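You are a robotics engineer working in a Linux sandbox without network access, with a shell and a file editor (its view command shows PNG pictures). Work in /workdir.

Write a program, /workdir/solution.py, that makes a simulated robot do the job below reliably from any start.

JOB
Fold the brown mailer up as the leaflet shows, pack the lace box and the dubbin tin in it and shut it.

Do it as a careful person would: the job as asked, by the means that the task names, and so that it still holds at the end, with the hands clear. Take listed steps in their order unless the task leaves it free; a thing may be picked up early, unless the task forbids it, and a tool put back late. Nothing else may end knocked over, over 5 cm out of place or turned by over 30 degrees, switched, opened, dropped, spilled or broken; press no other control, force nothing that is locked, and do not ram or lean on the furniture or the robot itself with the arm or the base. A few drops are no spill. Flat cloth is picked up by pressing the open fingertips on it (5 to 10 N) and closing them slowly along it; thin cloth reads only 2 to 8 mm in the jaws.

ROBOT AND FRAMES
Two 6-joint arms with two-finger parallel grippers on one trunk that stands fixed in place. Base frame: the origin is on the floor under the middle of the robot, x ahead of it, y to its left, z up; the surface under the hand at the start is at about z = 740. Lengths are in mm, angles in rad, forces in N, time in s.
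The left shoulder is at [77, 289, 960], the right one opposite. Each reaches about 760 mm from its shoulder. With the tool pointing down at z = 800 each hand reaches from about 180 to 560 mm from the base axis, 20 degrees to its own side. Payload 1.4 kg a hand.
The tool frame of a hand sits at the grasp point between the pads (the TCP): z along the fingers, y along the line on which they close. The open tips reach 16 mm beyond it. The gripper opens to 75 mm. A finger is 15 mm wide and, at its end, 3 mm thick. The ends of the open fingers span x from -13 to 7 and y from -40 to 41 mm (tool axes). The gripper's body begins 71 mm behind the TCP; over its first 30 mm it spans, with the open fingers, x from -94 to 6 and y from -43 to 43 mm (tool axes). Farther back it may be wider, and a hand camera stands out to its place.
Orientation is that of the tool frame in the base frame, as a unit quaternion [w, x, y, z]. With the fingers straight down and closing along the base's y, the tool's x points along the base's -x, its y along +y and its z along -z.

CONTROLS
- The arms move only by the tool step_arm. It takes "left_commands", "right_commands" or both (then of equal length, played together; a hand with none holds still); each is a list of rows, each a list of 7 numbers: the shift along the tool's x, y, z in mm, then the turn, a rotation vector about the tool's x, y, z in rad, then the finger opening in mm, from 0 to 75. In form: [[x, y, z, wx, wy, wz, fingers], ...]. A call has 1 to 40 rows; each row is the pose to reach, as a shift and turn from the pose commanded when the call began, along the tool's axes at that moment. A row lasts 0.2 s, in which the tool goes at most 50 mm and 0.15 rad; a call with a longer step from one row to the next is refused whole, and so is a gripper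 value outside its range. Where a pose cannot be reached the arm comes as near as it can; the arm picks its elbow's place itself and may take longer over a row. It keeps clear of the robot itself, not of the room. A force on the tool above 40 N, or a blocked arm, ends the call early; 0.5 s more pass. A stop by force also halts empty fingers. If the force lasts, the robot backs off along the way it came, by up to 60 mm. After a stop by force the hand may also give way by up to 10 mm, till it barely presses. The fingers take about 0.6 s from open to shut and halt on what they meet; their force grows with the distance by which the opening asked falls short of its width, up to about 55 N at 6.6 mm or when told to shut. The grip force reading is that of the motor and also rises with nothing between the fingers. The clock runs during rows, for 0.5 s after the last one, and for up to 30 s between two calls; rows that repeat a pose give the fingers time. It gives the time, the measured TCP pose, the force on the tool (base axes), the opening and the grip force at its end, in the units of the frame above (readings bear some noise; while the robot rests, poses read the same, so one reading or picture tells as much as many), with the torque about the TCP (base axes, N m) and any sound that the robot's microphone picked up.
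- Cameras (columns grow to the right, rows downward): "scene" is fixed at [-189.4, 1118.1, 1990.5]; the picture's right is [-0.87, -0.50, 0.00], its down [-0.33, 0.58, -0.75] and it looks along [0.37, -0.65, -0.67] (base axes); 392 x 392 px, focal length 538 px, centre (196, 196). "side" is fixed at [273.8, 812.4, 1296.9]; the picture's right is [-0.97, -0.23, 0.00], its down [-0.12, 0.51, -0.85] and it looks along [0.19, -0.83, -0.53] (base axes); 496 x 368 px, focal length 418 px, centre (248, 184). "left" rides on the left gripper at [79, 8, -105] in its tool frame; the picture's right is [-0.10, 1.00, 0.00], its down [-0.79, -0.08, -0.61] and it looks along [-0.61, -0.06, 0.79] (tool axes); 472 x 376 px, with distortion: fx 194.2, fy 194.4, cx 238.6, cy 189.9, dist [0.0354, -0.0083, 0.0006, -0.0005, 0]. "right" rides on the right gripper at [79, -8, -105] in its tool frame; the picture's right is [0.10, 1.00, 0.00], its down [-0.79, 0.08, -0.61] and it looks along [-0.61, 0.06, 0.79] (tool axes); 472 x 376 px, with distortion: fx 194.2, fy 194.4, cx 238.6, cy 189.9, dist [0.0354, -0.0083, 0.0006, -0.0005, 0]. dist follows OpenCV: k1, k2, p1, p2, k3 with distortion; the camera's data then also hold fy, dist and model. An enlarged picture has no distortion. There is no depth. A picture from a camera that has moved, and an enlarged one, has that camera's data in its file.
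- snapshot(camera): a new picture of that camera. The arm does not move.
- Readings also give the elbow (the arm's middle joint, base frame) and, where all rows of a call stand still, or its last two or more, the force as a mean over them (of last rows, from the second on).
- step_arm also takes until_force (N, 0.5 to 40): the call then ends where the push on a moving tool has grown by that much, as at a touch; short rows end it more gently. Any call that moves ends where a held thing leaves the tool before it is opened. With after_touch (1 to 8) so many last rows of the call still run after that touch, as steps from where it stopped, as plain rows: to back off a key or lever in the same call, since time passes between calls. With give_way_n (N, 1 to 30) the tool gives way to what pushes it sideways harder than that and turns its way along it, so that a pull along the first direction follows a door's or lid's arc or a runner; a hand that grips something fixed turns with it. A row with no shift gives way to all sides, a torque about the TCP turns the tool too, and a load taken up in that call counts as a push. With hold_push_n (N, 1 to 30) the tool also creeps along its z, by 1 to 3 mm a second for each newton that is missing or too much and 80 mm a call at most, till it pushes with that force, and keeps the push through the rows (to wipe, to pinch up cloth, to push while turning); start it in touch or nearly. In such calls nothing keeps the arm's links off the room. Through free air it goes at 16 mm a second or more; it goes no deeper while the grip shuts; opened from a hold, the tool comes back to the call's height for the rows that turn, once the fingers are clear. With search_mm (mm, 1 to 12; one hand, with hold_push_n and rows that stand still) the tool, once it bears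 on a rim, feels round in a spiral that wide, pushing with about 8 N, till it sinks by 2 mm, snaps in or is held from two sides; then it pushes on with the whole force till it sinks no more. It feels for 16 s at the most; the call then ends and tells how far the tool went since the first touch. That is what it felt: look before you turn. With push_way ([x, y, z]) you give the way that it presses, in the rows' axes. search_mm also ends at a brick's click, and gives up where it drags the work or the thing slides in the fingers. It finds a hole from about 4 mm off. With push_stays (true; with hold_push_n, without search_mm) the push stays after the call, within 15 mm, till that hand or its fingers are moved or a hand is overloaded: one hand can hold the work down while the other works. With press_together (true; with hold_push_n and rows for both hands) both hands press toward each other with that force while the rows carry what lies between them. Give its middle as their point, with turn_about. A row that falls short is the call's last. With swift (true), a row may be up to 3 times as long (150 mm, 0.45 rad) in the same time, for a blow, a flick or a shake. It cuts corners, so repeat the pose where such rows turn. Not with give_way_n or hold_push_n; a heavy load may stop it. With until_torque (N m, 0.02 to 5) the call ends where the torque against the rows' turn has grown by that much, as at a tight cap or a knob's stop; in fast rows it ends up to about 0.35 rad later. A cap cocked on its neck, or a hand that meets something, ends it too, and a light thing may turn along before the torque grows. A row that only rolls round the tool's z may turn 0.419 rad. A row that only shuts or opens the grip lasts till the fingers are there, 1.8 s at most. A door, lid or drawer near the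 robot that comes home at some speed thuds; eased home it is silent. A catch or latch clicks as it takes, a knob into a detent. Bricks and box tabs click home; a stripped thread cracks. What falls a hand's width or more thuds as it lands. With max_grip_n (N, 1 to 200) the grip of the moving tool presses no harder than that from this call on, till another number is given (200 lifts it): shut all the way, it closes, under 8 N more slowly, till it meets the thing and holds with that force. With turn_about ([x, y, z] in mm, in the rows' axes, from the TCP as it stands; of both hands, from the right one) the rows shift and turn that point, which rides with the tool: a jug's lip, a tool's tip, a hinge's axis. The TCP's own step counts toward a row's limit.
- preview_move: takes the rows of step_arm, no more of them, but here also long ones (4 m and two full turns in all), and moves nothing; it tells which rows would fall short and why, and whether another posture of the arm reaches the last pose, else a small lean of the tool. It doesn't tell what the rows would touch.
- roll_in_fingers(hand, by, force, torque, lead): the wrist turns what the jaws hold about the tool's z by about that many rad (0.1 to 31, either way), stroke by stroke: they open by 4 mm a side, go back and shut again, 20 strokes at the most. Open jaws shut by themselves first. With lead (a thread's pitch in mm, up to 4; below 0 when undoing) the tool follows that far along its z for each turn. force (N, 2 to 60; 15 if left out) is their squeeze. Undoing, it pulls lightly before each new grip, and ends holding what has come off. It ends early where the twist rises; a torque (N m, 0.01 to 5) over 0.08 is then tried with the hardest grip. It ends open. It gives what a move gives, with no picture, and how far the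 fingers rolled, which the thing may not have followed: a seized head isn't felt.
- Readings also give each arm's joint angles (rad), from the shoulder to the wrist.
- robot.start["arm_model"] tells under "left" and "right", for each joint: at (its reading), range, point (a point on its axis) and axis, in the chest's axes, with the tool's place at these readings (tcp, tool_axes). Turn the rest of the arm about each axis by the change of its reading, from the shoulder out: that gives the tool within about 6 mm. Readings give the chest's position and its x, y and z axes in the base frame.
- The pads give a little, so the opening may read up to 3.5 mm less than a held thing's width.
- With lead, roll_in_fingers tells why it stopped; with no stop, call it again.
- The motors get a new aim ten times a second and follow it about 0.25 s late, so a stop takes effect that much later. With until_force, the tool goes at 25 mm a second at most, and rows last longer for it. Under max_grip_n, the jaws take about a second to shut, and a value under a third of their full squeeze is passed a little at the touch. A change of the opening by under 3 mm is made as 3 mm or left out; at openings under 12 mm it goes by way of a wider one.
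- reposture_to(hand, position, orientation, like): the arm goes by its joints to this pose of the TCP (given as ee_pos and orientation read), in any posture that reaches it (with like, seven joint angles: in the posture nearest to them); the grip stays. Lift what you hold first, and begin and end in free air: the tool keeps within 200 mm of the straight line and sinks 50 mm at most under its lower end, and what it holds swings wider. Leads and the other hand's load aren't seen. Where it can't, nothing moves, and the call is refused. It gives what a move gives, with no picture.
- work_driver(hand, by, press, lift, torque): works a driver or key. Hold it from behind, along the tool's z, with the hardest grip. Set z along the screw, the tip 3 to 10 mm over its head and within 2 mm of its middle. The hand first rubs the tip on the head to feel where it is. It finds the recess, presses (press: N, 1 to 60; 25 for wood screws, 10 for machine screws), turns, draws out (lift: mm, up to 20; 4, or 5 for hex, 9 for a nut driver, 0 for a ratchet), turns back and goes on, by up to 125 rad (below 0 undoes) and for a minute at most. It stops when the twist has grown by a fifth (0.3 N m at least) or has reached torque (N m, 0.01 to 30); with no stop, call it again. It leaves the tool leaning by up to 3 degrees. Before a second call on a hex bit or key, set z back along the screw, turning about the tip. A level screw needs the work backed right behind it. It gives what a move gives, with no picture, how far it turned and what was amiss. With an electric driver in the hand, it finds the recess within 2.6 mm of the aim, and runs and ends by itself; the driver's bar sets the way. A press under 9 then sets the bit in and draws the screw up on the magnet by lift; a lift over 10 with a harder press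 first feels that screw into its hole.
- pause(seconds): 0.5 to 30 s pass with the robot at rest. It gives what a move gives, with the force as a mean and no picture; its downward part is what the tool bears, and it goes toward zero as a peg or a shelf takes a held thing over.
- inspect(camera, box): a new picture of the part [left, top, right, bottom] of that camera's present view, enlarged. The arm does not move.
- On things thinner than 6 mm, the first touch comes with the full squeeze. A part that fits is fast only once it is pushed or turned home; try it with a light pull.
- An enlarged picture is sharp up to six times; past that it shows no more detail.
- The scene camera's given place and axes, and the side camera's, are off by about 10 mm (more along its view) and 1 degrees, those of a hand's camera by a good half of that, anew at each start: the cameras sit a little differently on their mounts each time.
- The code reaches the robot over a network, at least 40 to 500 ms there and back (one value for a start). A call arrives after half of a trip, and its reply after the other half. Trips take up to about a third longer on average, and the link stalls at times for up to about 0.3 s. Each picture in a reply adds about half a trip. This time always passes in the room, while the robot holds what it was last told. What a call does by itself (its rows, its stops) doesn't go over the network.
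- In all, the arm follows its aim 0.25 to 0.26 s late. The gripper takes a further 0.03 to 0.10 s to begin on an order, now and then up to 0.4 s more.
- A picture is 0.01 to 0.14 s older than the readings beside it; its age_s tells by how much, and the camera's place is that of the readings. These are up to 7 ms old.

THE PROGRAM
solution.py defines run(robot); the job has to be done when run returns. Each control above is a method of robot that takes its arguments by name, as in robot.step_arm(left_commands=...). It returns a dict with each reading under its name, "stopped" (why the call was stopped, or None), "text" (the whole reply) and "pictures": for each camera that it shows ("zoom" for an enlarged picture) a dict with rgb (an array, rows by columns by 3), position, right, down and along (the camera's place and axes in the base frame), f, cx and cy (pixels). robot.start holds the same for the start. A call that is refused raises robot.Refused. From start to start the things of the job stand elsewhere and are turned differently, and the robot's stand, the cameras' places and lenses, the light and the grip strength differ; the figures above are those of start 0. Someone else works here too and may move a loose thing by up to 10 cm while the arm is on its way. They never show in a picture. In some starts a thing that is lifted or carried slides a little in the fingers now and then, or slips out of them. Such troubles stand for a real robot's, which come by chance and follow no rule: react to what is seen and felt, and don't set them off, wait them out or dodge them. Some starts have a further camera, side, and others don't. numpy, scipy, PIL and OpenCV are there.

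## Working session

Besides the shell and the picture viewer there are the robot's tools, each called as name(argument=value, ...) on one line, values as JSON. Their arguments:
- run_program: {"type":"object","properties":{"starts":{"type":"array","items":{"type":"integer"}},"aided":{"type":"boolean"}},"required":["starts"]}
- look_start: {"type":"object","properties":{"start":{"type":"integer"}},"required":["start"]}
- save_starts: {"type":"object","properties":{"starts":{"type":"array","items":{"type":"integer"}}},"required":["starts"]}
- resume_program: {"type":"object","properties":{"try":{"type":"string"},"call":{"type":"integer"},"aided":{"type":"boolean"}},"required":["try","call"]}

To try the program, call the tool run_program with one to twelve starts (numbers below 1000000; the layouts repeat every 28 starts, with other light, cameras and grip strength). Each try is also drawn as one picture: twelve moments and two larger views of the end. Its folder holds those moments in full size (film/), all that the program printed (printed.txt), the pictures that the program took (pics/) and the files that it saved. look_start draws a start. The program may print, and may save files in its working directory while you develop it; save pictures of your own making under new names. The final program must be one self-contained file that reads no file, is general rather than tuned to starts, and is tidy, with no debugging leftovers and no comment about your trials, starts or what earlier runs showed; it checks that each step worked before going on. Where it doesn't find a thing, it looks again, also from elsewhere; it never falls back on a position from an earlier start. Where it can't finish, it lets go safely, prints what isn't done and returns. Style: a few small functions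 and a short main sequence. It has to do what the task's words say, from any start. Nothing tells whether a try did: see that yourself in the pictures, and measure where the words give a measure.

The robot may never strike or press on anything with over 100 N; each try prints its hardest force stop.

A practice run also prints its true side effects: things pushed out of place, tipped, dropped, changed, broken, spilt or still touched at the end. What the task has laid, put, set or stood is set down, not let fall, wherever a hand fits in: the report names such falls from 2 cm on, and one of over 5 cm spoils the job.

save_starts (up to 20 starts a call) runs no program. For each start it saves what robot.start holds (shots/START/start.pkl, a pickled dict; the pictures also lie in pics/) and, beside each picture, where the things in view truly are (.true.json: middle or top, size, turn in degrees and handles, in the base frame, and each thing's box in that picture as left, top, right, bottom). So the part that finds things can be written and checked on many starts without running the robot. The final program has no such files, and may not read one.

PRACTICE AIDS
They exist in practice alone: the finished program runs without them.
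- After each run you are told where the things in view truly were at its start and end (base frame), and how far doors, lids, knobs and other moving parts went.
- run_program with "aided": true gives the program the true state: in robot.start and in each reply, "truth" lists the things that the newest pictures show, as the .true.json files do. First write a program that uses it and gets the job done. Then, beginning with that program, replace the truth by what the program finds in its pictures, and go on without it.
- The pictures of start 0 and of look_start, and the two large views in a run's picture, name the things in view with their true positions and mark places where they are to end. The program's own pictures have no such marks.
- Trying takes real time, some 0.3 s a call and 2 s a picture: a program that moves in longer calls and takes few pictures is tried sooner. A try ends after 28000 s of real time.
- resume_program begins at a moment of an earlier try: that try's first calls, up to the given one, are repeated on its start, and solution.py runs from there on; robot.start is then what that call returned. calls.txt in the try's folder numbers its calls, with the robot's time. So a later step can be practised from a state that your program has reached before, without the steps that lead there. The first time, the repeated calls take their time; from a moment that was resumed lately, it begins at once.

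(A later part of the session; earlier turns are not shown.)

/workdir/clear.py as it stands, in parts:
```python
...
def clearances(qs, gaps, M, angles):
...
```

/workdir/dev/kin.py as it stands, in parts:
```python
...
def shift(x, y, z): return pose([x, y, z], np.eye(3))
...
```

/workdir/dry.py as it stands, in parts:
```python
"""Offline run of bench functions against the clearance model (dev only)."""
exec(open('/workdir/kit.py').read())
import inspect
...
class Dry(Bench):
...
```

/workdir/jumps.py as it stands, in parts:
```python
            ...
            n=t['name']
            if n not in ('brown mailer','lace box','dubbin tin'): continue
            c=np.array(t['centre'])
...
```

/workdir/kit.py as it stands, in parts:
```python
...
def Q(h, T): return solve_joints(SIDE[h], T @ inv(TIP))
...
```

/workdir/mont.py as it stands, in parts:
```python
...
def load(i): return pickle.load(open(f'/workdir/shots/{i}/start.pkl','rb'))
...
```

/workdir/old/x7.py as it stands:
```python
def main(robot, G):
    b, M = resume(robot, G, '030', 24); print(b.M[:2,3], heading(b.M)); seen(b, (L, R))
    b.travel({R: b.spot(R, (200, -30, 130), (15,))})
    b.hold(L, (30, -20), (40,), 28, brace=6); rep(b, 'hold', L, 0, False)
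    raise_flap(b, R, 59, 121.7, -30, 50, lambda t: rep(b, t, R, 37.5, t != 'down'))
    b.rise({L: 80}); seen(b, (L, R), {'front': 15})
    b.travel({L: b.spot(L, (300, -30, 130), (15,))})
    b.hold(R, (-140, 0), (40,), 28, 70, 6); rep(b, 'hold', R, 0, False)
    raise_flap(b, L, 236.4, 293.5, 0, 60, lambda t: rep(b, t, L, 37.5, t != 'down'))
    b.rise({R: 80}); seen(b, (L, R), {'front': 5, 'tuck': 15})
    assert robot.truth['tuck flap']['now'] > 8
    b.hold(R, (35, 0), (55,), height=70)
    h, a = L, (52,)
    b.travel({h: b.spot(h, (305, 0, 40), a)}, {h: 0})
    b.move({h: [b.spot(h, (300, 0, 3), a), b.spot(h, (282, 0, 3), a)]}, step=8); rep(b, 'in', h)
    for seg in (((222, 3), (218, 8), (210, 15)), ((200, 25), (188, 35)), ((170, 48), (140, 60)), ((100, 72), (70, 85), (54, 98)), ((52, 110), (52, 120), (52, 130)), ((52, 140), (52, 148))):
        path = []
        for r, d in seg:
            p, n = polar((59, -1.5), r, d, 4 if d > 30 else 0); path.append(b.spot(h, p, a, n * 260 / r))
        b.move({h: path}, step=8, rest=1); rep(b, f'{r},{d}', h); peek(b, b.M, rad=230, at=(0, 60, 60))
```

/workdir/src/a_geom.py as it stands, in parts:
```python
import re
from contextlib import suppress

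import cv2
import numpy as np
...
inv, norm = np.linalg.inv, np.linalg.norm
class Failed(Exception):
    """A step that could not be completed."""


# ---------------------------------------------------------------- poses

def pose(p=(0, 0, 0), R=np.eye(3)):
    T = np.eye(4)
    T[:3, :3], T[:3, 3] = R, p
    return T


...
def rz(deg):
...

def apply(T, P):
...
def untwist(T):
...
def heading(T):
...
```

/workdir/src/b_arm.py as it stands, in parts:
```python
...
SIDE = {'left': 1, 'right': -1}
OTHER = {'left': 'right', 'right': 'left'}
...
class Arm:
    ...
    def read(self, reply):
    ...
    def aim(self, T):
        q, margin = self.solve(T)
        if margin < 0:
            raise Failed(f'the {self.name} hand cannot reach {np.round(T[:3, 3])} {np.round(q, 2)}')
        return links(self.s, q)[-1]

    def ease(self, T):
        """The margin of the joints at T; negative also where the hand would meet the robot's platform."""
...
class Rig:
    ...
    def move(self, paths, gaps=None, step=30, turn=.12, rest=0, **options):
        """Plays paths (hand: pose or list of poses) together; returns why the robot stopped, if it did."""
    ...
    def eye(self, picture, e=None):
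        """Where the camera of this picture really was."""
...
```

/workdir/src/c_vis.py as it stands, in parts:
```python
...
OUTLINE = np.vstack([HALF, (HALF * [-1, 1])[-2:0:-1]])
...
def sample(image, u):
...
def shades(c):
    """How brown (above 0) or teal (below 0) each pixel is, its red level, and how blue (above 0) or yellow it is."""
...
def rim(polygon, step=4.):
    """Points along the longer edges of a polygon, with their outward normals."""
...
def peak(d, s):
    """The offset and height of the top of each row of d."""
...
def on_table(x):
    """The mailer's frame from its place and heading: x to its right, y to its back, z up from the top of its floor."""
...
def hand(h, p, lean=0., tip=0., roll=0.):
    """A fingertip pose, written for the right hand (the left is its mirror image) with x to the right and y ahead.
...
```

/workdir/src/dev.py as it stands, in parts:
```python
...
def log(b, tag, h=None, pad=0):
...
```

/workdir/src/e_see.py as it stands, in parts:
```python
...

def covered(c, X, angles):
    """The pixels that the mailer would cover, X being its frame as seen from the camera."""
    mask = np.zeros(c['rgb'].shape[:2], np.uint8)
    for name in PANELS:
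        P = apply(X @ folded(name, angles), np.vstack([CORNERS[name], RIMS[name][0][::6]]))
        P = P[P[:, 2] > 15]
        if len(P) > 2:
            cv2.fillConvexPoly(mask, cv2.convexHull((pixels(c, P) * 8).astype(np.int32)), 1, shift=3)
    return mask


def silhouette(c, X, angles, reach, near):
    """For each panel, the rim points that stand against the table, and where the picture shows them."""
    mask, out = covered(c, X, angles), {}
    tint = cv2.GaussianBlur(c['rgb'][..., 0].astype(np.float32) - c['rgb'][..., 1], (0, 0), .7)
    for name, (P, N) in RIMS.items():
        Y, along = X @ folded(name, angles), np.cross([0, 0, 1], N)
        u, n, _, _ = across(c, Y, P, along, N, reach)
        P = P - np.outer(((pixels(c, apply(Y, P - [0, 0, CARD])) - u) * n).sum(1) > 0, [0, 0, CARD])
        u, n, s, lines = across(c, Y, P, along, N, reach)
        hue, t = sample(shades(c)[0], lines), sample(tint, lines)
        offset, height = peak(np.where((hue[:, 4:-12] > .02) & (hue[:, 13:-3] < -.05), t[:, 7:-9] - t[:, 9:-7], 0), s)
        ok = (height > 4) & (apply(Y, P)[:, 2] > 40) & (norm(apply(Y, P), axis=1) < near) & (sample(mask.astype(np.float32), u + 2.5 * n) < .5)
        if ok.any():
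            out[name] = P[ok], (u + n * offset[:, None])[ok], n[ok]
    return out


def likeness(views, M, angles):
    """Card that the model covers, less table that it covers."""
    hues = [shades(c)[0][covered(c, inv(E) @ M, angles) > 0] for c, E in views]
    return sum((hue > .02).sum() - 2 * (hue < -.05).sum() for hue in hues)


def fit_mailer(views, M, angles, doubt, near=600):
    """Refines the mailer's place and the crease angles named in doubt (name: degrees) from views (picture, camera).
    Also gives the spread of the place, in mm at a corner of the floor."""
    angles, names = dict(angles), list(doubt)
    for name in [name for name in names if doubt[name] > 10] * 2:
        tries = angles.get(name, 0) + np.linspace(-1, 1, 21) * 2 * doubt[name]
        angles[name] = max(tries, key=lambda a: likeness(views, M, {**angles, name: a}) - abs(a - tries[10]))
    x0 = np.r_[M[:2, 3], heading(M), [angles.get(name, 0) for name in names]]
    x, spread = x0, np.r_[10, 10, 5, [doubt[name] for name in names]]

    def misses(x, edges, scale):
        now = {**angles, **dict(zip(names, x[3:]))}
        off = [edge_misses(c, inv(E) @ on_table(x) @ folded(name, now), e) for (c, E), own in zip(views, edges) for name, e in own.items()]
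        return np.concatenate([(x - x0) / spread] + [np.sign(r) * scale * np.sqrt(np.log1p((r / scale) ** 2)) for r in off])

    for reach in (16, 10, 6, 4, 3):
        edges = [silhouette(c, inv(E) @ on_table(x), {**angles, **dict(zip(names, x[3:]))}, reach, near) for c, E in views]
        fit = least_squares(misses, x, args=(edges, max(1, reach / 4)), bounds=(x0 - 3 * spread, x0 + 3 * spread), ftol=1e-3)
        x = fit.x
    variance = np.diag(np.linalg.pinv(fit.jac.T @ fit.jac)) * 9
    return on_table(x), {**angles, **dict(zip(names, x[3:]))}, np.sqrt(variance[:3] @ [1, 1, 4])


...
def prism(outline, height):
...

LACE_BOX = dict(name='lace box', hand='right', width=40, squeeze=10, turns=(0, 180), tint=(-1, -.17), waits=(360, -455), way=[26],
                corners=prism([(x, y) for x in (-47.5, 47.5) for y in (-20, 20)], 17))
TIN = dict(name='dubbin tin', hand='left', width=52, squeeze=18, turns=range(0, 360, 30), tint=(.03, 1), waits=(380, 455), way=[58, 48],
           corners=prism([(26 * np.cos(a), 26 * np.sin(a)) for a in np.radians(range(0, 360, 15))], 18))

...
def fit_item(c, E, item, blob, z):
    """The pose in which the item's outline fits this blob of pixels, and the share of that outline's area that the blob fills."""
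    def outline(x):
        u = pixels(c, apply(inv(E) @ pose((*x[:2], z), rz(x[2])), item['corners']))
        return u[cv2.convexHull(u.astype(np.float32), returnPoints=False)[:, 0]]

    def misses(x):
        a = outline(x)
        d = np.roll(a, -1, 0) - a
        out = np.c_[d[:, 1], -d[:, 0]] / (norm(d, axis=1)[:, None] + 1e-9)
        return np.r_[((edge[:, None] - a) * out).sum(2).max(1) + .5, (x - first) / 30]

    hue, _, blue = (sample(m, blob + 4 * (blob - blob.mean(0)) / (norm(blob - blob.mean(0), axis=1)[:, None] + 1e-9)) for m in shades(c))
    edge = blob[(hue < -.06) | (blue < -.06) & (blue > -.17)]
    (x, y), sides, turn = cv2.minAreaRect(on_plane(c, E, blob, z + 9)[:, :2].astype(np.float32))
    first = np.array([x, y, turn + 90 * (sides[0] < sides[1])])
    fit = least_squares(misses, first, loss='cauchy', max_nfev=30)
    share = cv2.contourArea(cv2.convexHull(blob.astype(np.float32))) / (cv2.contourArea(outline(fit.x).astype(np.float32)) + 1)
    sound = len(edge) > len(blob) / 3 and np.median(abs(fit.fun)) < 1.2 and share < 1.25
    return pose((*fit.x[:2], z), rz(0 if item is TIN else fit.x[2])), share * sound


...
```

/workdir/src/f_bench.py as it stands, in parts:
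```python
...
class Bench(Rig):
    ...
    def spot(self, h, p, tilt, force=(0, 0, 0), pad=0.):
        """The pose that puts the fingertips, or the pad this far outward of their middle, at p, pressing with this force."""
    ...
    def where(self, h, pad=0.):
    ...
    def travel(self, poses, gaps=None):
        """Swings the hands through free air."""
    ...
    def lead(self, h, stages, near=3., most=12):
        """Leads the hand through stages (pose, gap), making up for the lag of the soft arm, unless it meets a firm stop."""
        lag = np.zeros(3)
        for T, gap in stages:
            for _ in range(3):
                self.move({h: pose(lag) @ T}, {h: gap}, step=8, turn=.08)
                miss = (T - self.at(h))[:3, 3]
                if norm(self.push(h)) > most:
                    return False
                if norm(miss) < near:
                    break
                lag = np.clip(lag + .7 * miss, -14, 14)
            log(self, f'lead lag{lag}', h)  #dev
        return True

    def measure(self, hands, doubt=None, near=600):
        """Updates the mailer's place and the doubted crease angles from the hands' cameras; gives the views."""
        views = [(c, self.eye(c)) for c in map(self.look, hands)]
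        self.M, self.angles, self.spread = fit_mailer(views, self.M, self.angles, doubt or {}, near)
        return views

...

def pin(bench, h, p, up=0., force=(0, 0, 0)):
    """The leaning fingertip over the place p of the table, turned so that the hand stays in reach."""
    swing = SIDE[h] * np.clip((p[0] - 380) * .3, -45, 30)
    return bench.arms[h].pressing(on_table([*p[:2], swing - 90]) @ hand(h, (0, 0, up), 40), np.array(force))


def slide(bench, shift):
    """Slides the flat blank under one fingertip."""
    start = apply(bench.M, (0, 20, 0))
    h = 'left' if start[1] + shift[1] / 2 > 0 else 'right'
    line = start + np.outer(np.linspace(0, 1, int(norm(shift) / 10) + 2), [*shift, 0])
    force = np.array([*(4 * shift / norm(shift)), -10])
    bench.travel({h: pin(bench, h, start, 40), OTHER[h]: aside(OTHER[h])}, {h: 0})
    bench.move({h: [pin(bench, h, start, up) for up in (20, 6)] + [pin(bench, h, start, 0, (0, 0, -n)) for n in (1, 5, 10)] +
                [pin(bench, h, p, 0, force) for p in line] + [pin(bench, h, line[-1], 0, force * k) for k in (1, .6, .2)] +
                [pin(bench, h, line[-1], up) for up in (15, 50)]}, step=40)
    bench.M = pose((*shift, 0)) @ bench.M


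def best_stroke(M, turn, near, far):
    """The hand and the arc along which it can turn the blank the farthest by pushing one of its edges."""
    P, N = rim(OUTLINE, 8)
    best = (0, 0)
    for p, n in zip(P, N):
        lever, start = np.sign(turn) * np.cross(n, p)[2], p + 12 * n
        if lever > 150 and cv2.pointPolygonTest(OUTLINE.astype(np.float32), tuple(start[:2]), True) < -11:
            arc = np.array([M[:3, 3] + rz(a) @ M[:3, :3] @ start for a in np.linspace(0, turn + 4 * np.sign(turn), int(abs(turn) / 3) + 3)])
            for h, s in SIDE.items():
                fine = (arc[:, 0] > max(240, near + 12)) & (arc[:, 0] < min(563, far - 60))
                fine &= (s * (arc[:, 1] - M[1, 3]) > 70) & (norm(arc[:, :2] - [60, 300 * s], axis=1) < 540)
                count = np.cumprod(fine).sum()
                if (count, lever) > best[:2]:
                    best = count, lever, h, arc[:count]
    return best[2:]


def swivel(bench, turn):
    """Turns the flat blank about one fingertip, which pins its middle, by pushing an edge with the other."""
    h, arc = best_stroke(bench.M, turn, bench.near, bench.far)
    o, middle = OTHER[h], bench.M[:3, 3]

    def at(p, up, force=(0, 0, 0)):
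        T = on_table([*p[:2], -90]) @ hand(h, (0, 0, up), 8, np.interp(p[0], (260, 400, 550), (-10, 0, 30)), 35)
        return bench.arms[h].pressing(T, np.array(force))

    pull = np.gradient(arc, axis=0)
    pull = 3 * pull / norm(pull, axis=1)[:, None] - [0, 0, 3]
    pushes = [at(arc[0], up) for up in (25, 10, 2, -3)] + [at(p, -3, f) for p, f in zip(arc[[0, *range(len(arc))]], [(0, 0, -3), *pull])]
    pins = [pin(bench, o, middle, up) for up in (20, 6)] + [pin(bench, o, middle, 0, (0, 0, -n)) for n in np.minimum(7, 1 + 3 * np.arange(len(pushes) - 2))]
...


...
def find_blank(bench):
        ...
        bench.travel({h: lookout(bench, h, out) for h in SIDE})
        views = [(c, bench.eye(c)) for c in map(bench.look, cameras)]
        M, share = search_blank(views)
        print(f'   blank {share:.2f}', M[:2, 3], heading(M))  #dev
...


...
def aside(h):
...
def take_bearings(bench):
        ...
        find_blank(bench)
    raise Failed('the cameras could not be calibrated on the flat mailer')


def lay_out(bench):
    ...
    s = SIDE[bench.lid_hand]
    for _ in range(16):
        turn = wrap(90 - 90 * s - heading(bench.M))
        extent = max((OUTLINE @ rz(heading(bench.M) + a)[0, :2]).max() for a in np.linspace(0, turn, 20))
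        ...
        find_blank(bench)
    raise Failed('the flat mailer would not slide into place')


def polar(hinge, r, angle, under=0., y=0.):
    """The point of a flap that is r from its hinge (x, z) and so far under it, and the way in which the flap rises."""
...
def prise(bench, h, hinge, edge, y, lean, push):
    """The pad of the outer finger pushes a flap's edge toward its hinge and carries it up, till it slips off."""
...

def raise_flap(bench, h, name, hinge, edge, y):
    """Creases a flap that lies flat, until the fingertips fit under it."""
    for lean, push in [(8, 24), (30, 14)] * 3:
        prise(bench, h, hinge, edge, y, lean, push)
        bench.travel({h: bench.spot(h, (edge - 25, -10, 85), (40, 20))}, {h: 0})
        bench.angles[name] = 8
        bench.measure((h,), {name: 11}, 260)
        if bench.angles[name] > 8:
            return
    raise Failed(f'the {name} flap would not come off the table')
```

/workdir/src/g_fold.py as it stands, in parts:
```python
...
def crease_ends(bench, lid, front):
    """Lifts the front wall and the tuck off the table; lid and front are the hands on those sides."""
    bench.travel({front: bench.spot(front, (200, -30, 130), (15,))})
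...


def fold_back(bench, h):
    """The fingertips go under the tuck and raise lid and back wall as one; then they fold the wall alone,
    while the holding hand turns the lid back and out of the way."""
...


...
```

View /workdir/v/a.png

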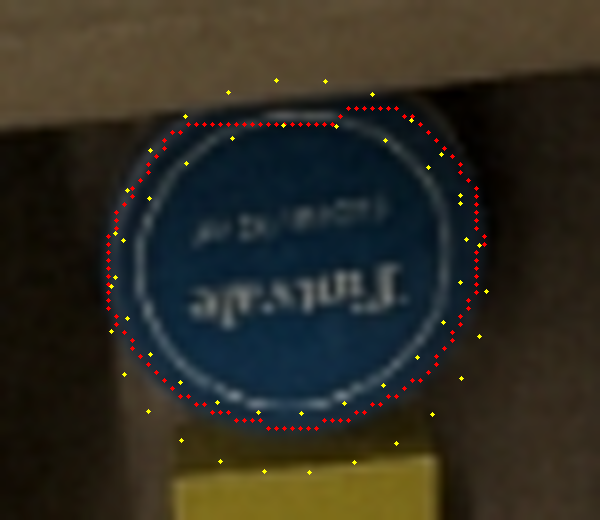

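```bash
cd /workdir
cat > t4.py <<'E'
exec(open('/workdir/dry.py').read())
b=Dry(on_table([370,-40,0]))
h='left'; arm=b.arms[h]
def at(p,up=0): return on_table([*p[:2], -90]) @ hand(h, (0, 0, up), 8, np.interp(p[0], (190,260, 400, 550), (-28,-10, 0, 30)), 35)
ys=range(-60,340,40)
print('    ',*[f'{y:5d}' for y in ys])
for x in (170,190,210,230,250,300,400,500,540,560,580):
    print(x,*[f'{min(arm.ease(at((x,y))),arm.ease(at((x,y),50))):5.2f}' for y in ys])
print('clearance to pin')
for M in ((370,-40),(330,40),(290,40)):
  print(M)
  qo=Q('right',pin(b,'right',np.array(M)))[0]
  for x in (200,240,300,400,500,560):
    o=[]
    for dy in (-20,0,20,40,70,100):
        d=clearances({'left':Q(h,at((x,M[1]+dy)))[0],'right':qo},{'left':0,'right':0},None,{}); o.append(min(v for k,v in d.items() if k[0]=='L'))
    print(' ',x,np.minimum(o,99).round())
E
python3 t4.py
```

```text
       -60   -20    20    60   100   140   180   220   260   300
170  0.54  0.60  0.65  0.68  0.70  0.70  0.69  0.68  0.66  0.64
190  0.48  0.55  0.60  0.63  0.65  0.65  0.65  0.64  0.62  0.61
210  0.51  0.58  0.63  0.66  0.68  0.69  0.69  0.68  0.66  0.65
230  0.54  0.61  0.67  0.70  0.73  0.74  0.74  0.73  0.71  0.69
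250  0.58  0.65  0.71  0.75  0.78  0.79  0.79  0.78  0.75  0.74
300  0.55  0.64  0.70  0.75  0.78  0.80  0.80  0.80  0.79  0.77
400  0.18  0.50  0.60  0.67  0.71  0.74  0.76  0.77  0.77  0.75
500  0.05  0.42  0.65  0.82  0.95  1.05  1.08  1.10  1.10  1.10
540 -0.01  0.39  0.62  0.79  0.92  1.03  1.10  1.15  1.18  1.19
560 -0.32  0.29  0.54  0.72  0.86  0.96  1.04  1.09  1.12  1.13
580 -0.44  0.01  0.37  0.57  0.72  0.83  0.91  0.97  1.00  1.01
clearance to pin
(370, -40)
  200 [ 1.  3. 11. 22. 43. 99.]
  240 [ 3.  8. 20. 31. 48. 99.]
  300 [ 1.  1.  2.  1. 15. 45.]
  400 [ 1.  1.  1.  2. 12. 41.]
  500 [ 2.  3.  2. 17. 41. 99.]
  560 [16. 18. 27. 40. 99. 99.]
(330, 40)
  200 [ 3.  1.  4. 11. 33. 59.]
  240 [ 1.  1.  1.  3. 21. 47.]
  300 [ 0.  1.  1.  2.  7. 35.]
  400 [ 1.  0.  2.  2.  7. 32.]
  500 [ 3.  6. 10. 20. 45. 99.]
  560 [18. 30. 46. 59. 99. 99.]
(290, 40)
  200 [ 1.  0.  1.  2. 16. 37.]
  240 [ 1.  1.  1.  0.  5. 31.]
  300 [ 0.  1.  0.  1.  2. 10.]
  400 [ 1.  1.  1.  2. 15. 39.]
  500 [ 5. 17. 31. 46. 59. 99.]
  560 [25. 36. 48. 60. 99. 99.]
```

```bash
cd /workdir && sed -i 's/fine = (arc\[:, 0\] > max(240, near + 12))/fine = (arc[:, 0] > max(190, near + 12))/; s/np.interp(p\[0\], (260, 400, 550), (-10, 0, 30))/np.interp(p[0], (190, 260, 400, 550), (-28, -10, 0, 30))/' src/f_bench.py && grep -h "^lay" runs/06*/printed.txt | awk '{for(i=1;i<=NF;i++) if($i=="far") print $(i+1),$(i+3)}' | sort | uniq -c && cat > t4.py <<'E'
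exec(open('/workdir/dry.py').read())
for near,far in ((156,568),(96,596),(152,656),(200,700),(260,780)):
    print(near,far)
    for goal in (0,):
        o=[]
        for head in list(range(-90,-4,10))+[-6,6]+list(range(10,91,10)):
            turn=goal-head; M=on_table([0,0,head])
            extent = max((OUTLINE @ rz(head + a)[0, :2]).max() for a in np.linspace(0, turn, 20))
            x=np.clip(far - 18 - extent, 280 if abs(turn) > 20 else 332, 370)
            w=[]
            for dx,dy in ((0,0),(12,-25),(-25,25)):
                r=best_stroke(on_table([x+dx,-40+dy,head]),turn,near,far)
                w.append(0 if not r else round(min(1,(len(r[1])-1)/(int(abs(turn)/3)+2))*(abs(turn)+4)))
            o.append(f'{turn}:{min(w)}')
        print('  ',*o)
E
python3 t4.py
```

```text
     18 568.0 156.0
      7 596.0 96.0
      4 612.0 116.0
      6 620.0 144.0
     16 656.0 152.0
      9 708.0 216.0
      3 720.0 204.0
     11 768.0 260.0
156 568
   90:41 80:78 70:68 60:58 50:48 40:38 30:28 20:24 10:14 6:10 -6:5 -10:8 -20:12 -30:28 -40:38 -50:48 -60:58 -70:68 -80:78 -90:88
96 596
   90:41 80:78 70:68 60:58 50:48 40:38 30:28 20:24 10:14 6:10 -6:10 -10:8 -20:18 -30:23 -40:32 -50:42 -60:52 -70:62 -80:72 -90:82
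152 656
   90:88 80:78 70:68 60:58 50:48 40:38 30:28 20:24 10:14 6:10 -6:10 -10:14 -20:18 -30:28 -40:38 -50:48 -60:58 -70:68 -80:78 -90:88
200 700
   90:88 80:78 70:68 60:58 50:48 40:38 30:28 20:24 10:14 6:10 -6:10 -10:8 -20:12 -30:23 -40:32 -50:42 -60:52 -70:62 -80:72 -90:82
260 780
   90:88 80:78 70:68 60:58 50:48 40:38 30:28 20:24 10:14 6:10 -6:-2 -10:-3 -20:6 -30:14 -40:23 -50:36 -60:44 -70:53 -80:66 -90:73
```

```bash
cd /workdir && python3 - <<'E'
import re
p='src/f_bench.py'; s=open(p).read()
old=s[s.index('def best_stroke'):s.index('def swivel')]
new='''def best_stroke(M, turn, near, far):
    """The hand and the arc along which it can turn the blank the farthest by pushing one of its edges."""
    best = (0, 0)
    for p, n in zip(*rim(OUTLINE, 8)):
        lever, start = np.sign(turn) * np.cross(n, p)[2], p + 12 * n
        if lever > 90 and cv2.pointPolygonTest(OUTLINE.astype(np.float32), tuple(start[:2]), True) < -11:
            arc = np.array([rz(a) @ M[:3, :3] @ start for a in np.linspace(0, turn + np.sign(turn) * 750 / lever, int(abs(turn) / 3) + 4)])
            x, y, _ = (arc + M[:3, 3]).T
            for h, s in SIDE.items():
                fine = (x > max(190, near + 12)) & (x < min(563, far - 60)) & (np.hypot(x - 60, y - 300 * s) < 560)
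                count = np.cumprod(fine & (s * arc[:, 1] > np.interp(abs(arc[:, 0]), (60, 130, 190), (100, 70, 30)))).sum()
                if (count, lever) > best[:2]:
                    best = count, lever, h, arc[:count] + M[:3, 3]
    return best[2:]


'''
s=s.replace(old,new); open(p,'w').write(s)
E
cat > t4.py <<'E'
exec(open('/workdir/dry.py').read())
for near,far in ((156,568),(96,596),(152,656),(216,708),(260,780)):
    print(near,far)
    for goal in (0,):
        o=[]
        for head in list(range(-90,-4,10))+[-6,6]+list(range(10,91,10)):
            turn=goal-head; M=on_table([0,0,head])
            extent = max((OUTLINE @ rz(head + a)[0, :2]).max() for a in np.linspace(0, turn, 20))
            x=np.clip(far - 18 - extent, 280 if abs(turn) > 20 else 332, 370)
            w=[]
            for dx,dy in ((0,0),(12,-25),(-25,25)):
                M=on_table([x+dx,-40+dy,head]); r=best_stroke(M,turn,near,far)
                a=r[1]-M[:3,3]; rad=norm(a[0]); w.append(round(np.degrees((norm(np.diff(a,axis=0),axis=1).sum()-12)/rad)))
            o.append(f'{turn}:{min(w)}')
        print('  ',*o)
E
python3 t4.py
```

```text
156 568
   90:44 80:80 70:70 60:60 50:50 40:40 30:30 20:20 10:10 6:6 -6:6 -10:10 -20:21 -30:31 -40:41 -50:51 -60:61 -70:71 -80:81 -90:91
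96 596
   90:44 80:80 70:70 60:60 50:50 40:40 30:30 20:20 10:10 6:6 -6:6 -10:10 -20:20 -30:31 -40:41 -50:51 -60:61 -70:71 -80:81 -90:91
152 656
   90:90 80:80 70:70 60:60 50:51 40:41 30:30 20:20 10:10 6:6 -6:6 -10:10 -20:20 -30:30 -40:41 -50:51 -60:61 -70:71 -80:81 -90:91
216 708
   90:91 80:81 70:71 60:61 50:51 40:41 30:30 20:20 10:10 6:6 -6:6 -10:10 -20:21 -30:31 -40:41 -50:51 -60:61 -70:71 -80:81 -90:91
260 780
   90:91 80:81 70:71 60:61 50:51 40:41 30:30 20:20 10:10 6:6 -6:7 -10:11 -20:21 -30:25 -40:38 -50:48 -60:58 -70:68 -80:78 -90:88
```

```bash
cd /workdir && cat > t4.py <<'E'
exec(open('/workdir/dry.py').read())
for M,lid,front in ((on_table([370,-40,0]),'left','right'),(on_table([330,40,180]),'right','left')):
  b=Dry(M,1)
  for xh,yh,yp in ((140,0,0),(155,0,0),(155,-25,5),(160,-25,10),(165,-30,10)):
    T=b.spot(front,(-xh,yh,3),(40,),(-6,0,-31)); qo,mg=Q(front,T); T0=b.spot(front,(-xh,yh,0),(40,)); qa=Q(front,T0)[0]
    out=[]
    for lean,push in ((8,24),(30,14)):
        w=99
        for angle in (0,18,36,54):
            p, up = polar((236.4, 0), 57, angle, y=yp)
            P=b.spot(lid,p,(lean,),up * min(4, angle / 4) + np.array([-up[2], 0, up[0]]) * push * (1 - angle / 150),37.5)
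            for q in (qo,qa):
                d=clearances({lid:Q(lid,P)[0],front:q},{lid:75,front:0},None,{}); w=min(w,min(v for k,v in d.items() if k[0]=='L'))
        out.append(round(w))
    print(xh,yh,yp,f'm{mg:.2f} ease{b.arms[front].ease(T):.2f} {b.arms[front].ease(b.spot(front,(-xh,yh,70),(40,))):.2f}',out,apply(inv(b.frame)@T,(0,0,0)))
E
python3 t4.py
```

```text
140 0 0 m1.08 ease1.08 1.01 [37, 99] [-101.6  -18.3  -48.1]
155 0 0 m1.05 ease1.05 1.00 [24, 58] [-115.1  -18.9  -50.1]
155 -25 5 m1.11 ease1.11 1.04 [25, 58] [-113.7  -43.   -48.4]
160 -25 10 m1.10 ease1.10 1.04 [21, 53] [-118.2  -43.2  -49.1]
165 -30 10 m1.10 ease1.10 1.05 [17, 48] [-122.4  -48.1  -49.4]
140 0 0 m1.17 ease1.17 1.04 [39, 99] [ 99.4 -16.9 -45.5]
155 0 0 m1.14 ease1.14 1.05 [26, 59] [112.9 -17.4 -47.5]
155 -25 5 m1.16 ease1.16 1.07 [27, 59] [111.3 -41.4 -46.2]
160 -25 10 m1.15 ease1.15 1.07 [23, 54] [115.8 -41.6 -46.9]
165 -30 10 m1.14 ease1.14 1.08 [20, 49] [119.9 -46.5 -47.4]
```

```bash
cd /workdir && cat > t4.py <<'E'
exec(open('/workdir/dry.py').read())
for M,lid,front in ((on_table([370,-40,0]),'left','right'),):
  b=Dry(M,1)
  for xh,yh,yp,lh,gap in ((155,0,0,40,75),(155,0,0,50,75),(155,-25,5,50,75),(155,0,0,50,60),(155,-25,10,50,60)):
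    T=b.spot(front,(-xh,yh,3),(lh,),(-6,0,-31)); qo,mg=Q(front,T); T0=b.spot(front,(-xh,yh,0),(lh,)); qa=Q(front,T0)[0]
    out=[]
    for lean,push in ((8,24),):
        for q in (qo,qa):
          w=(99,)
          for angle in (0,18,36,54):
            p, up = polar((236.4, 0), 57, angle, y=yp)
            P=b.spot(lid,p,(lean,),up * min(4, angle / 4) + np.array([-up[2], 0, up[0]]) * push * (1 - angle / 150),gap/2)
            d=clearances({lid:Q(lid,P)[0],front:q},{lid:gap,front:0},None,{}); w=min(w,min((round(v),k,angle) for k,v in d.items() if k[0]=='L' and v<99))
          out.append(w)
    print(xh,yh,yp,lh,gap,out,apply(inv(b.frame)@P,(0,0,0)))
E
python3 t4.py 2>&1 | tail -8
```

```text
155 0 0 40 75 [(56, 'Lfinger-Rbody', 0), (24, 'Lfinger-Rfinger', 0)] [-205.2    6.    51.1]
Traceback (most recent call last):
  File "/workdir/t4.py", line 13, in <module>
    d=clearances({lid:Q(lid,P)[0],front:q},{lid:gap,front:0},None,{}); w=min(w,min((round(v),k,angle) for k,v in d.items() if k[0]=='L' and v<99))
                                                                               ~~~^^^^^^^^^^^^^^^^^^^^^^^^^^^^^^^^^^^^^^^^^^^^^^^^^^^^^^^^^^^^^^^
ValueError: min() iterable argument is empty
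```

```bash
cd /workdir && sed -i "s/for k,v in d.items() if k\[0\]=='L' and v<99))/for k,v in {**d,'L':98}.items() if k[0]=='L' and v<99))/" t4.py && python3 t4.py 2>&1 | tail -8
```

```text
155 0 0 40 75 [(56, 'Lfinger-Rbody', 0), (24, 'Lfinger-Rfinger', 0)] [-205.2    6.    51.1]
155 0 0 50 75 [(98, 'L', 0), (28, 'Lfinger-Rfinger', 0)] [-205.2    6.    51.1]
155 -25 5 50 75 [(98, 'L', 0), (29, 'Lfinger-Rfinger', 0)] [-205.1   10.8   50.9]
155 0 0 50 60 [(98, 'L', 0), (36, 'Lfinger-Rfinger', 0)] [-213.6    5.5   49.7]
155 -25 10 50 60 [(98, 'L', 0), (42, 'Lfinger-Rfinger', 0)] [-213.3   15.2   49.5]
```

```bash
cd /workdir && cat > surveys.py <<'E'
"""logged surveys with truth (dev)"""
exec(open('/workdir/kit.py').read())
NAME={'front wall':'front','back wall':'back','lid':'lid','tuck flap':'tuck'}
for h in SIDE: NAME.update({f'{h} outer wall':f'{h} outer',f'{h} wall top':f'{h} top',f'{h} inner wall':f'{h} inner',f'{h} front ear':f'{h} front ear',f'{h} back ear':f'{h} back ear',f'{h} lid wing':f'{h} wing'})
def surveys(pat):
    for f in sorted(glob.glob(f'/workdir/runs/{pat}*/log.pkl')):
        L=pickle.load(open(f,'rb'))['log']; T={}
        for i,e in enumerate(L):
            for t in e['r'].get('truth') or []:
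                n=t['name'].replace('brown mailer ','')
                if n in NAME: T[NAME[n]]=t['now']
            if 'pic' in e and 'pic' in L[i-1] and e['pic'].get('hand')=='right' and L[i-1]['pic'].get('hand')=='left' and T.get('back',0)>50:
                nx=([v for v in L[i:] if 'cmd' in v]+[e])[0]
                yield f.split('/')[3][4:]+f"#{e['n']}", [(dict(v['pic'],rgb=v['pic']['rgb'].astype(np.float32)),v['eye']) for v in (L[i-1],e)], e['M'], e['angles'], dict(T), nx['M']
E
python3 - <<'E'
p='/workdir/src/e_see.py'; s=open(p).read()
s=s.replace('''        hue, t = sample(shades(c)[0], lines), sample(tint, lines)
        offset, height = peak(np.where((hue[:, 4:-12] > .02) & (hue[:, 13:-3] < -.05), t[:, 7:-9] - t[:, 9:-7], 0), s)
''','''        card, t = sample(cardness(c), lines), sample(tint, lines)
        offset, height = peak(np.where((card[:, 4:-12] > .5) & (card[:, 13:-3] < -.5), t[:, 7:-9] - t[:, 9:-7], 0), s)
''')
s=s.replace('''    """Card that the model covers, less table that it covers."""
    hues = [shades(c)[0][covered(c, inv(E) @ M, angles) > 0] for c, E in views]
    return sum((hue > .02).sum() - 2 * (hue < -.05).sum() for hue in hues)
''','''    """Card that the model covers, less twice the background that it covers; also the background's share."""
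    seen = np.concatenate([cardness(c)[covered(c, inv(E) @ M, angles) > 0] for c, E in views])
    card, ground = (seen > 0).sum(), (seen < 0).sum()
    return card - 2 * ground, (ground + 1) / (card + ground + 1)
''')
s=s.replace("likeness(views, M, {**angles, name: a}) -","likeness(views, M, {**angles, name: a})[0] -")
s=s.replace('''def covered(''','''def cardness(c):
    """1 for the pixels that show card, -1 for the table and the light background, 0 for the rest, such as the hands."""
    if 'card' not in c:
        hue, red, _ = shades(c)
        c['card'] = (hue > .02).astype(np.float32) - ((hue < -.05) | (hue < .012) & (red > 95))
    return c['card']


def covered(''',1)
open(p,'w').write(s)
E
cat > t4.py <<'E'
exec(open('/workdir/surveys.py').read())
import time
for tag,views,M,an,T,M1 in surveys('064'):
    if an.get('right inner',0)<50 and 0: continue
    d={'lid':6,'back':5,'front':5} if an.get('right inner',0)<50 else {'lid':6,'left wing':20,'right wing':20,'tuck':20} if an.get('lid')<50 else {'lid':15}
    if an.get('lid')>50: an['lid']=70
    t=time.time(); M2,a,s=fit_mailer(views,M,an,d)
    print(tag,(M2[:2,3]-M1[:2,3]),f's{s:.1f} g{likeness(views,M2,a)[1]*100:.1f}',' '.join(f"{k[:6]}:{a[k]:.0f}/{T.get(k,0):.0f}" for k in d),f'{time.time()-t:.1f}s')
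E
python3 t4.py
```

```text
start1#235 [-0.3 -0.1] s1.7 g1.4 lid:-33/-31 back:87/85 front:92/95 0.4s
start1#244 [-0.   0.1] s0.6 g2.4 lid:-34/-32 back:82/82 front:106/89 0.7s
start1#331 [-0.1  0.1] s0.6 g1.0 lid:-29/-27 left w:1/0 right :0/1 tuck:17/15 0.9s
start1#389 [ 0.  -0.1] s0.6 g1.1 lid:-30/-27 left w:3/0 right :4/1 tuck:25/15 1.1s
start1#418 [-0. -0.] s0.6 g1.1 lid:-31/-29 left w:87/94 right :5/1 tuck:26/14 1.0s
start1#453 [-0.  -0.1] s0.6 g1.1 lid:-27/-28 left w:95/94 right :95/93 tuck:62/58 0.9s
start1#504 [0. 0.] s0.6 g2.7 lid:-29/-28 left w:92/91 right :93/93 tuck:58/55 1.0s
start1#547 [-1.2 -1.4] s0.6 g3.3 lid:124/91 0.7s
start16#216 [-0.5 -0.1] s1.5 g2.0 lid:-39/-36 back:89/88 front:92/94 0.4s
start16#225 [0.  0.1] s0.7 g3.1 lid:-39/-37 back:87/86 front:102/89 0.6s
start16#315 [-0.1 -0.1] s0.6 g1.2 lid:-35/-33 left w:0/0 right :-2/-1 tuck:16/16 1.2s
start16#370 [-0.1  0. ] s0.7 g1.4 lid:-35/-33 left w:1/0 right :-0/-1 tuck:20/16 1.1s
start16#388 [-0.2  0. ] s0.7 g1.4 lid:-31/-32 left w:62/60 right :2/-1 tuck:23/16 1.2s
start16#425 [0.  0.1] s0.6 g1.7 lid:-29/-30 left w:61/60 right :94/94 tuck:63/58 1.1s
start2#233 [ 0.1 -0.1] s1.6 g1.5 lid:-33/-30 back:86/84 front:98/95 0.5s
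start2#242 [-0.1 -0.6] s0.8 g4.3 lid:-35/-31 back:78/77 front:107/90 0.7s
start2#330 [0.  0.2] s0.7 g2.0 lid:-31/-26 left w:1/0 right :2/1 tuck:27/15 1.2s
start2#389 [-0.   1.2] s0.7 g2.1 lid:-30/-26 left w:1/0 right :4/1 tuck:27/15 1.1s
start2#419 [-0. -0.] s0.8 g2.7 lid:-25/-28 left w:97/93 right :-2/1 tuck:-7/14 1.0s
start2#455 [-0.1 -0.2] s0.7 g2.7 lid:-27/-28 left w:98/93 right :96/94 tuck:63/59 1.0s
start2#508 [0.  0.1] s0.7 g3.6 lid:-31/-30 left w:93/93 right :93/94 tuck:61/57 1.0s
start2#550 [-3.  -0.3] s0.8 g5.7 lid:131/91 0.6s
start3#215 [1.5 0. ] s7.2 g18.4 lid:-33/-34 back:92/81 front:104/25 0.5s
start3#225 [16.9 -7.2] s29.7 g55.0 lid:-10/-33 back:87/74 front:104/25 0.4s
start5#247 [-1.9 -0.2] s1.6 g1.4 lid:-30/-27 back:84/80 front:96/95 0.4s
start5#256 [ 0.  -0.1] s0.8 g2.4 lid:-30/-28 back:73/73 front:103/89 0.6s
start5#346 [0.  0.4] s0.7 g1.5 lid:-29/-23 left w:1/0 right :3/1 tuck:27/17 1.0s
start5#407 [0.  0.2] s0.7 g1.3 lid:-27/-23 left w:2/0 right :5/1 tuck:26/17 0.9s
start5#439 [-0.1 -0. ] s0.7 g1.3 lid:-28/-27 left w:88/94 right :5/1 tuck:26/17 1.1s
start5#475 [-0.  -0.2] s0.8 g2.1 lid:-28/-27 left w:97/94 right :94/93 tuck:61/58 1.0s
start5#534 [-0. -0.] s0.6 g3.2 lid:-28/-27 left w:92/93 right :93/93 tuck:57/54 0.9s
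start5#579 [-1.1  0.1] s0.7 g3.9 lid:126/91 0.6s
start9#212 [ 0.6 -0. ] s1.6 g1.7 lid:-36/-33 back:89/87 front:95/94 0.4s
start9#221 [-0.1 -0. ] s0.8 g5.9 lid:-37/-34 back:81/80 front:99/90 0.6s
start9#308 [-0.1 -0. ] s0.6 g1.2 lid:-32/-29 left w:-0/0 right :-0/1 tuck:17/15 1.0s
start9#364 [-0.   0.3] s0.7 g1.2 lid:-33/-29 left w:3/0 right :4/1 tuck:27/16 1.2s
start9#396 [-0.  -0.1] s0.7 g1.4 lid:-33/-30 left w:85/94 right :5/1 tuck:28/15 1.2s
start9#433 [-0.1 -0.1] s0.7 g2.0 lid:-28/-28 left w:96/94 right :94/93 tuck:60/58 1.0s
start9#563 [-0.  -0.2] s0.7 g3.1 lid:-31/-31 left w:95/93 right :94/93 tuck:62/58 1.0s
```

```bash
cd /workdir && cp -r src old/src_064 && python3 - <<'E'
def edit(p,*pairs):
    s=open(p).read()
    for a,b in pairs:
        if isinstance(a,tuple):
            i=s.index(a[0]); j=s.index(a[1],i) if a[1] else len(s); s=s[:i]+b+s[j:]
        else:
            assert s.count(a)==1,(p,a,s.count(a)); s=s.replace(a,b)
    open(p,'w').write(s)

edit('src/a_geom.py',('''    """A step that could not be completed."""
''','''    """A step that could not be completed."""


def tries(count, complaint):
    """Counts the tries of a step, which leaves the loop once it has worked."""
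    yield from range(count)
    raise Failed(complaint)
'''))

edit('src/b_arm.py',("""            raise Failed(f'the {self.name} hand cannot reach {np.round(T[:3, 3])} {np.round(q, 2)}')
""","""            print('unreachable', np.round(T[:3, 3]), np.round(q * 10, 1))  #dev
            raise Failed(f'the {self.name} hand cannot reach its work')
"""))

edit('src/e_see.py',
(('def fit_mailer','    x0 = np.r_'),'''def best_angle(views, M, angles, name, span):
    """The angle within the span of its supposed one at which this panel best matches the views."""
    guess = angles.get(name, 0)
    return max(guess + np.linspace(-span, span, 21), key=lambda a: likeness(views, M, {**angles, name: a})[0] - abs(a - guess))


def relocate(views, M, angles):
    """The place around M at which the mailer best matches the views."""
    x, moves = np.array([*M[:2, 3], heading(M)]), np.vstack([np.zeros(3), np.diag([1, 1, .4]), -np.diag([1, 1, .4])])
    for step in np.repeat([40, 20, 10, 5], 4):
        x = max(x + step * moves, key=lambda x: likeness(views, on_table(x), angles)[0])
    return on_table(x)


def fit_mailer(views, M, angles, doubt, near=600):
    """Refines the mailer's place and the crease angles named in doubt (name: degrees) from views (picture, camera)."""
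    angles, names = dict(angles), list(doubt)
    for name in [name for name in names if doubt[name] > 10] * 2:
        angles[name] = best_angle(views, M, angles, name, 2 * doubt[name])
'''),
('''    variance = np.diag(np.linalg.pinv(fit.jac.T @ fit.jac)) * 9
    return on_table(x), {**angles, **dict(zip(names, x[3:]))}, np.sqrt(variance[:3] @ [1, 1, 4])
''','''    return on_table(x), {**angles, **dict(zip(names, x[3:]))}
'''),
("waits=(360, -455), way=[26],\n","waits=(360, -455),\n                way=[28], room=((-27, -52), (82, 58)), "),
("waits=(380, 455), way=[58, 48],\n","waits=(380, 455),\n           way=[57, 46], room=((-82, -52), (82, 58)), "),
("                corners=prism([(x, y) for x in (-47.5","corners=prism([(x, y) for x in (-47.5"),
("           corners=prism([(26 *","corners=prism([(26 *"),
("np.median(abs(fit.fun)) < 1.2 and share < 1.25","np.median(abs(fit.fun)) < 3 and share < 1.4"),
)

edit('src/f_bench.py',
(('    def measure','def pin('),'''    def views(self, cameras):
        return [(c, self.eye(c)) for c in map(self.look, cameras)]

    def measure(self, hands, doubt=None, near=600):
        """Updates the mailer's place and the doubted crease angles from the hands' cameras; gives the views."""
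        views = self.views(hands)
        self.M, self.angles = fit_mailer(views, self.M, self.angles, doubt or {}, near)
        return views

    def survey(self, doubt=None, out=200):
        """Takes both hands to the sides and measures the mailer from there, searching for it if it has shifted."""
        for k in tries(3, 'the mailer does not have the shape that it should have by now'):
            self.travel({h: self.spot(h, (out, -30, 130), (15,)) for h in SIDE})
            M, angles = self.M, self.angles
            views = self.measure(SIDE, doubt)
            if likeness(views, self.M, self.angles)[1] < .08 + .04 * k:
                return
            self.M, self.angles = relocate(views, M, angles), angles


def drag(bench, h, at, start, goal, newtons, height=45):
    """Slides a thing under one fingertip; at(place, height, force) gives the fingertip's poses."""
    line = np.linspace(start, goal, int(norm(goal - start) / 10) + 2)
    force = np.array([*(goal - start) / norm(goal - start) * .4, -1]) * newtons
    bench.travel({h: at(start, height)}, {h: 0})
    bench.move({h: [at(start, up) for up in (20, 6)] + [at(start, 0, force * [0, 0, k]) for k in (.1, .5, 1)] + [at(p, 0, force) for p in line] +
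                [at(goal, 0, force * k) for k in (1, .6, .2)] + [at(goal, up) for up in (15, height)]}, step=40)


'''),
(('def slide','def best_stroke'),'''def slide(bench, shift):
    start = apply(bench.M, (0, 20, 0))[:2]
    h = 'left' if start[1] + shift[1] / 2 > 0 else 'right'
    bench.travel({h: pin(bench, h, start, 45), OTHER[h]: aside(OTHER[h])})
    drag(bench, h, partial(pin, bench, h), start, start + shift, 10)
    bench.M = pose((*shift, 0)) @ bench.M


'''),
("        views = [(c, bench.eye(c)) for c in map(bench.look, cameras)]\n","        views = bench.views(cameras)\n"),
("""    for _ in range(3):
        bench.travel({h: aside(h) for h in SIDE}""","""    for _ in tries(3, 'the cameras could not be calibrated on the flat mailer'):
        bench.travel({h: aside(h) for h in SIDE}"""),
("    raise Failed('the cameras could not be calibrated on the flat mailer')\n",""),
("    for _ in range(16):\n","    for _ in tries(16, 'the flat mailer would not slide into place'):\n"),
("    raise Failed('the flat mailer would not slide into place')\n",""),
(('def raise_flap',None),'''def raise_flap(bench, h, name, hinge, edge, y):
    """Creases a flap that lies flat, until the fingertips fit under it."""
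    for k in tries(8, f'the {name} flap would not come off the table'):
        bench.travel({h: bench.spot(h, (edge - 25, -10, 85), (40, 20))}, {h: 0})
        bench.angles[name] = 8 * (k > 0)
        bench.measure((h,), {name: 11} if k else {}, 260)
        if bench.angles[name] > 8:
            return
        prise(bench, h, hinge, edge, y, *((8, 24) if k % 2 == 0 else (30, 14)))
'''),
)
edit('src/a_geom.py',("from contextlib import suppress\n","from contextlib import suppress\nfrom functools import partial\n"))
E
cat > t4.py <<'E'
exec(open('/workdir/surveys.py').read())
import time
rng=np.random.default_rng(0); res=[]
for tag,views,M,an,T,M1 in list(surveys('064'))[::2]:
    if 'start3' in tag: continue
    an={**an,**T}
    a=rng.uniform(0,6.3); r=rng.uniform(30,100); P=on_table([M1[0,3]+r*np.cos(a),M1[1,3]+r*np.sin(a),heading(M1)+rng.uniform(-25,25)])
    t=time.time(); M0,a0=fit_mailer(views,P,an,{'lid':6}); g0=likeness(views,M0,a0)[1]
    M2=relocate(views,P,an); M3,a3=fit_mailer(views,M2,an,{'lid':6})
    print(tag,f'r{r:.0f} g0 {g0*100:.0f}',untwist(inv(M1)@M0)[[0,1,5]],untwist(inv(M1)@M2)[[0,1,5]],untwist(inv(M1)@M3)[[0,1,5]],f'g{likeness(views,M3,a3)[1]*100:.1f} {time.time()-t:.1f}s')
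E
python3 t4.py
```

```text
start1#235 r49 g0 21 [-39.  -49.9 -23.9] [-1.5 -2.4 -1. ] [ 0.8 -1.7  0.4] g0.7 1.1s
start1#331 r87 g0 5 [-10.8  58.5  18.8] [1.  1.4 0.6] [-0.  -0.2  0.1] g1.3 1.2s
start1#418 r81 g0 30 [ 29.8 -40.7   1.3] [1.  2.  0.2] [-0.1 -0.1  0. ] g1.2 1.0s
start1#504 r87 g0 13 [ 32.3  64.3 -39.9] [-1.7  0.5 -0.9] [-0.1 -0.  -0. ] g3.3 1.1s
start16#216 r32 g0 1 [ 0.3 -1.5  0.3] [ 0.6  0.1 -0.5] [ 0.2 -1.5  0.3] g0.9 1.2s
start16#315 r90 g0 14 [-65.   10.9  -9.1] [-0.9  0.5  0.1] [ 0.1 -0.2 -0. ] g1.4 1.2s
start16#388 r60 g0 31 [-25.6 -35.1 -22. ] [-1.7  1.4  0.4] [-0.1 -0.2  0.1] g1.5 1.3s
start2#233 r77 g0 19 [-23.9 -44.1   5.5] [-4.7  5.6 -0.6] [-1.4  0.9 -0.4] g1.7 1.2s
start2#330 r57 g0 24 [  8.4 -23.9   9.9] [3.1 2.9 0.9] [-0.3 -0.   0.1] g2.4 1.3s
start2#419 r78 g0 7 [-5.  66.1  6.7] [-2.   2.5 -0.5] [-0.3 -0.1 -0.1] g2.5 1.2s
start2#508 r57 g0 31 [82.6 -3.3 -3.2] [3.2 4.1 1.8] [-0.1 -0.  -0. ] g4.6 1.3s
start5#247 r67 g0 20 [-38.4 -53.6 -21.9] [-1.2  4.1 -1.5] [ 0.1 -0.   0.1] g1.0 1.2s
start5#346 r92 g0 58 [  6.6 -89.9   8.3] [-2.4  3.1 -0.3] [-0.2 -0.   0.1] g2.1 1.1s
start5#439 r70 g0 33 [-24.6 -33.4 -23.9] [0.7 0.8 1.1] [-0.1 -0.1  0. ] g1.6 1.1s
start5#534 r54 g0 15 [  0.7 -14.2  -8.2] [0.4 0.8 0.6] [ 0.  -0.1 -0. ] g4.0 1.2s
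start9#212 r46 g0 1 [-5.9  0.7 -0.1] [-5.9  3.6  0.2] [-3.   0.5 -0.1] g0.9 1.2s
start9#308 r88 g0 6 [-16.5  72.1  22.2] [ 5.2 11.3  4.4] [-0.1 -0.1  0.1] g1.5 1.2s
start9#396 r91 g0 15 [-61.3   1.6 -12.7] [-1.2  0.7 -0.1] [-0.1 -0.1 -0. ] g1.5 1.2s
start9#563 r41 g0 5 [-4.7 -0.2 -0.5] [ 0.8  3.9 -0.5] [ 0.2 -0.2 -0.1] g3.8 1.2s
```

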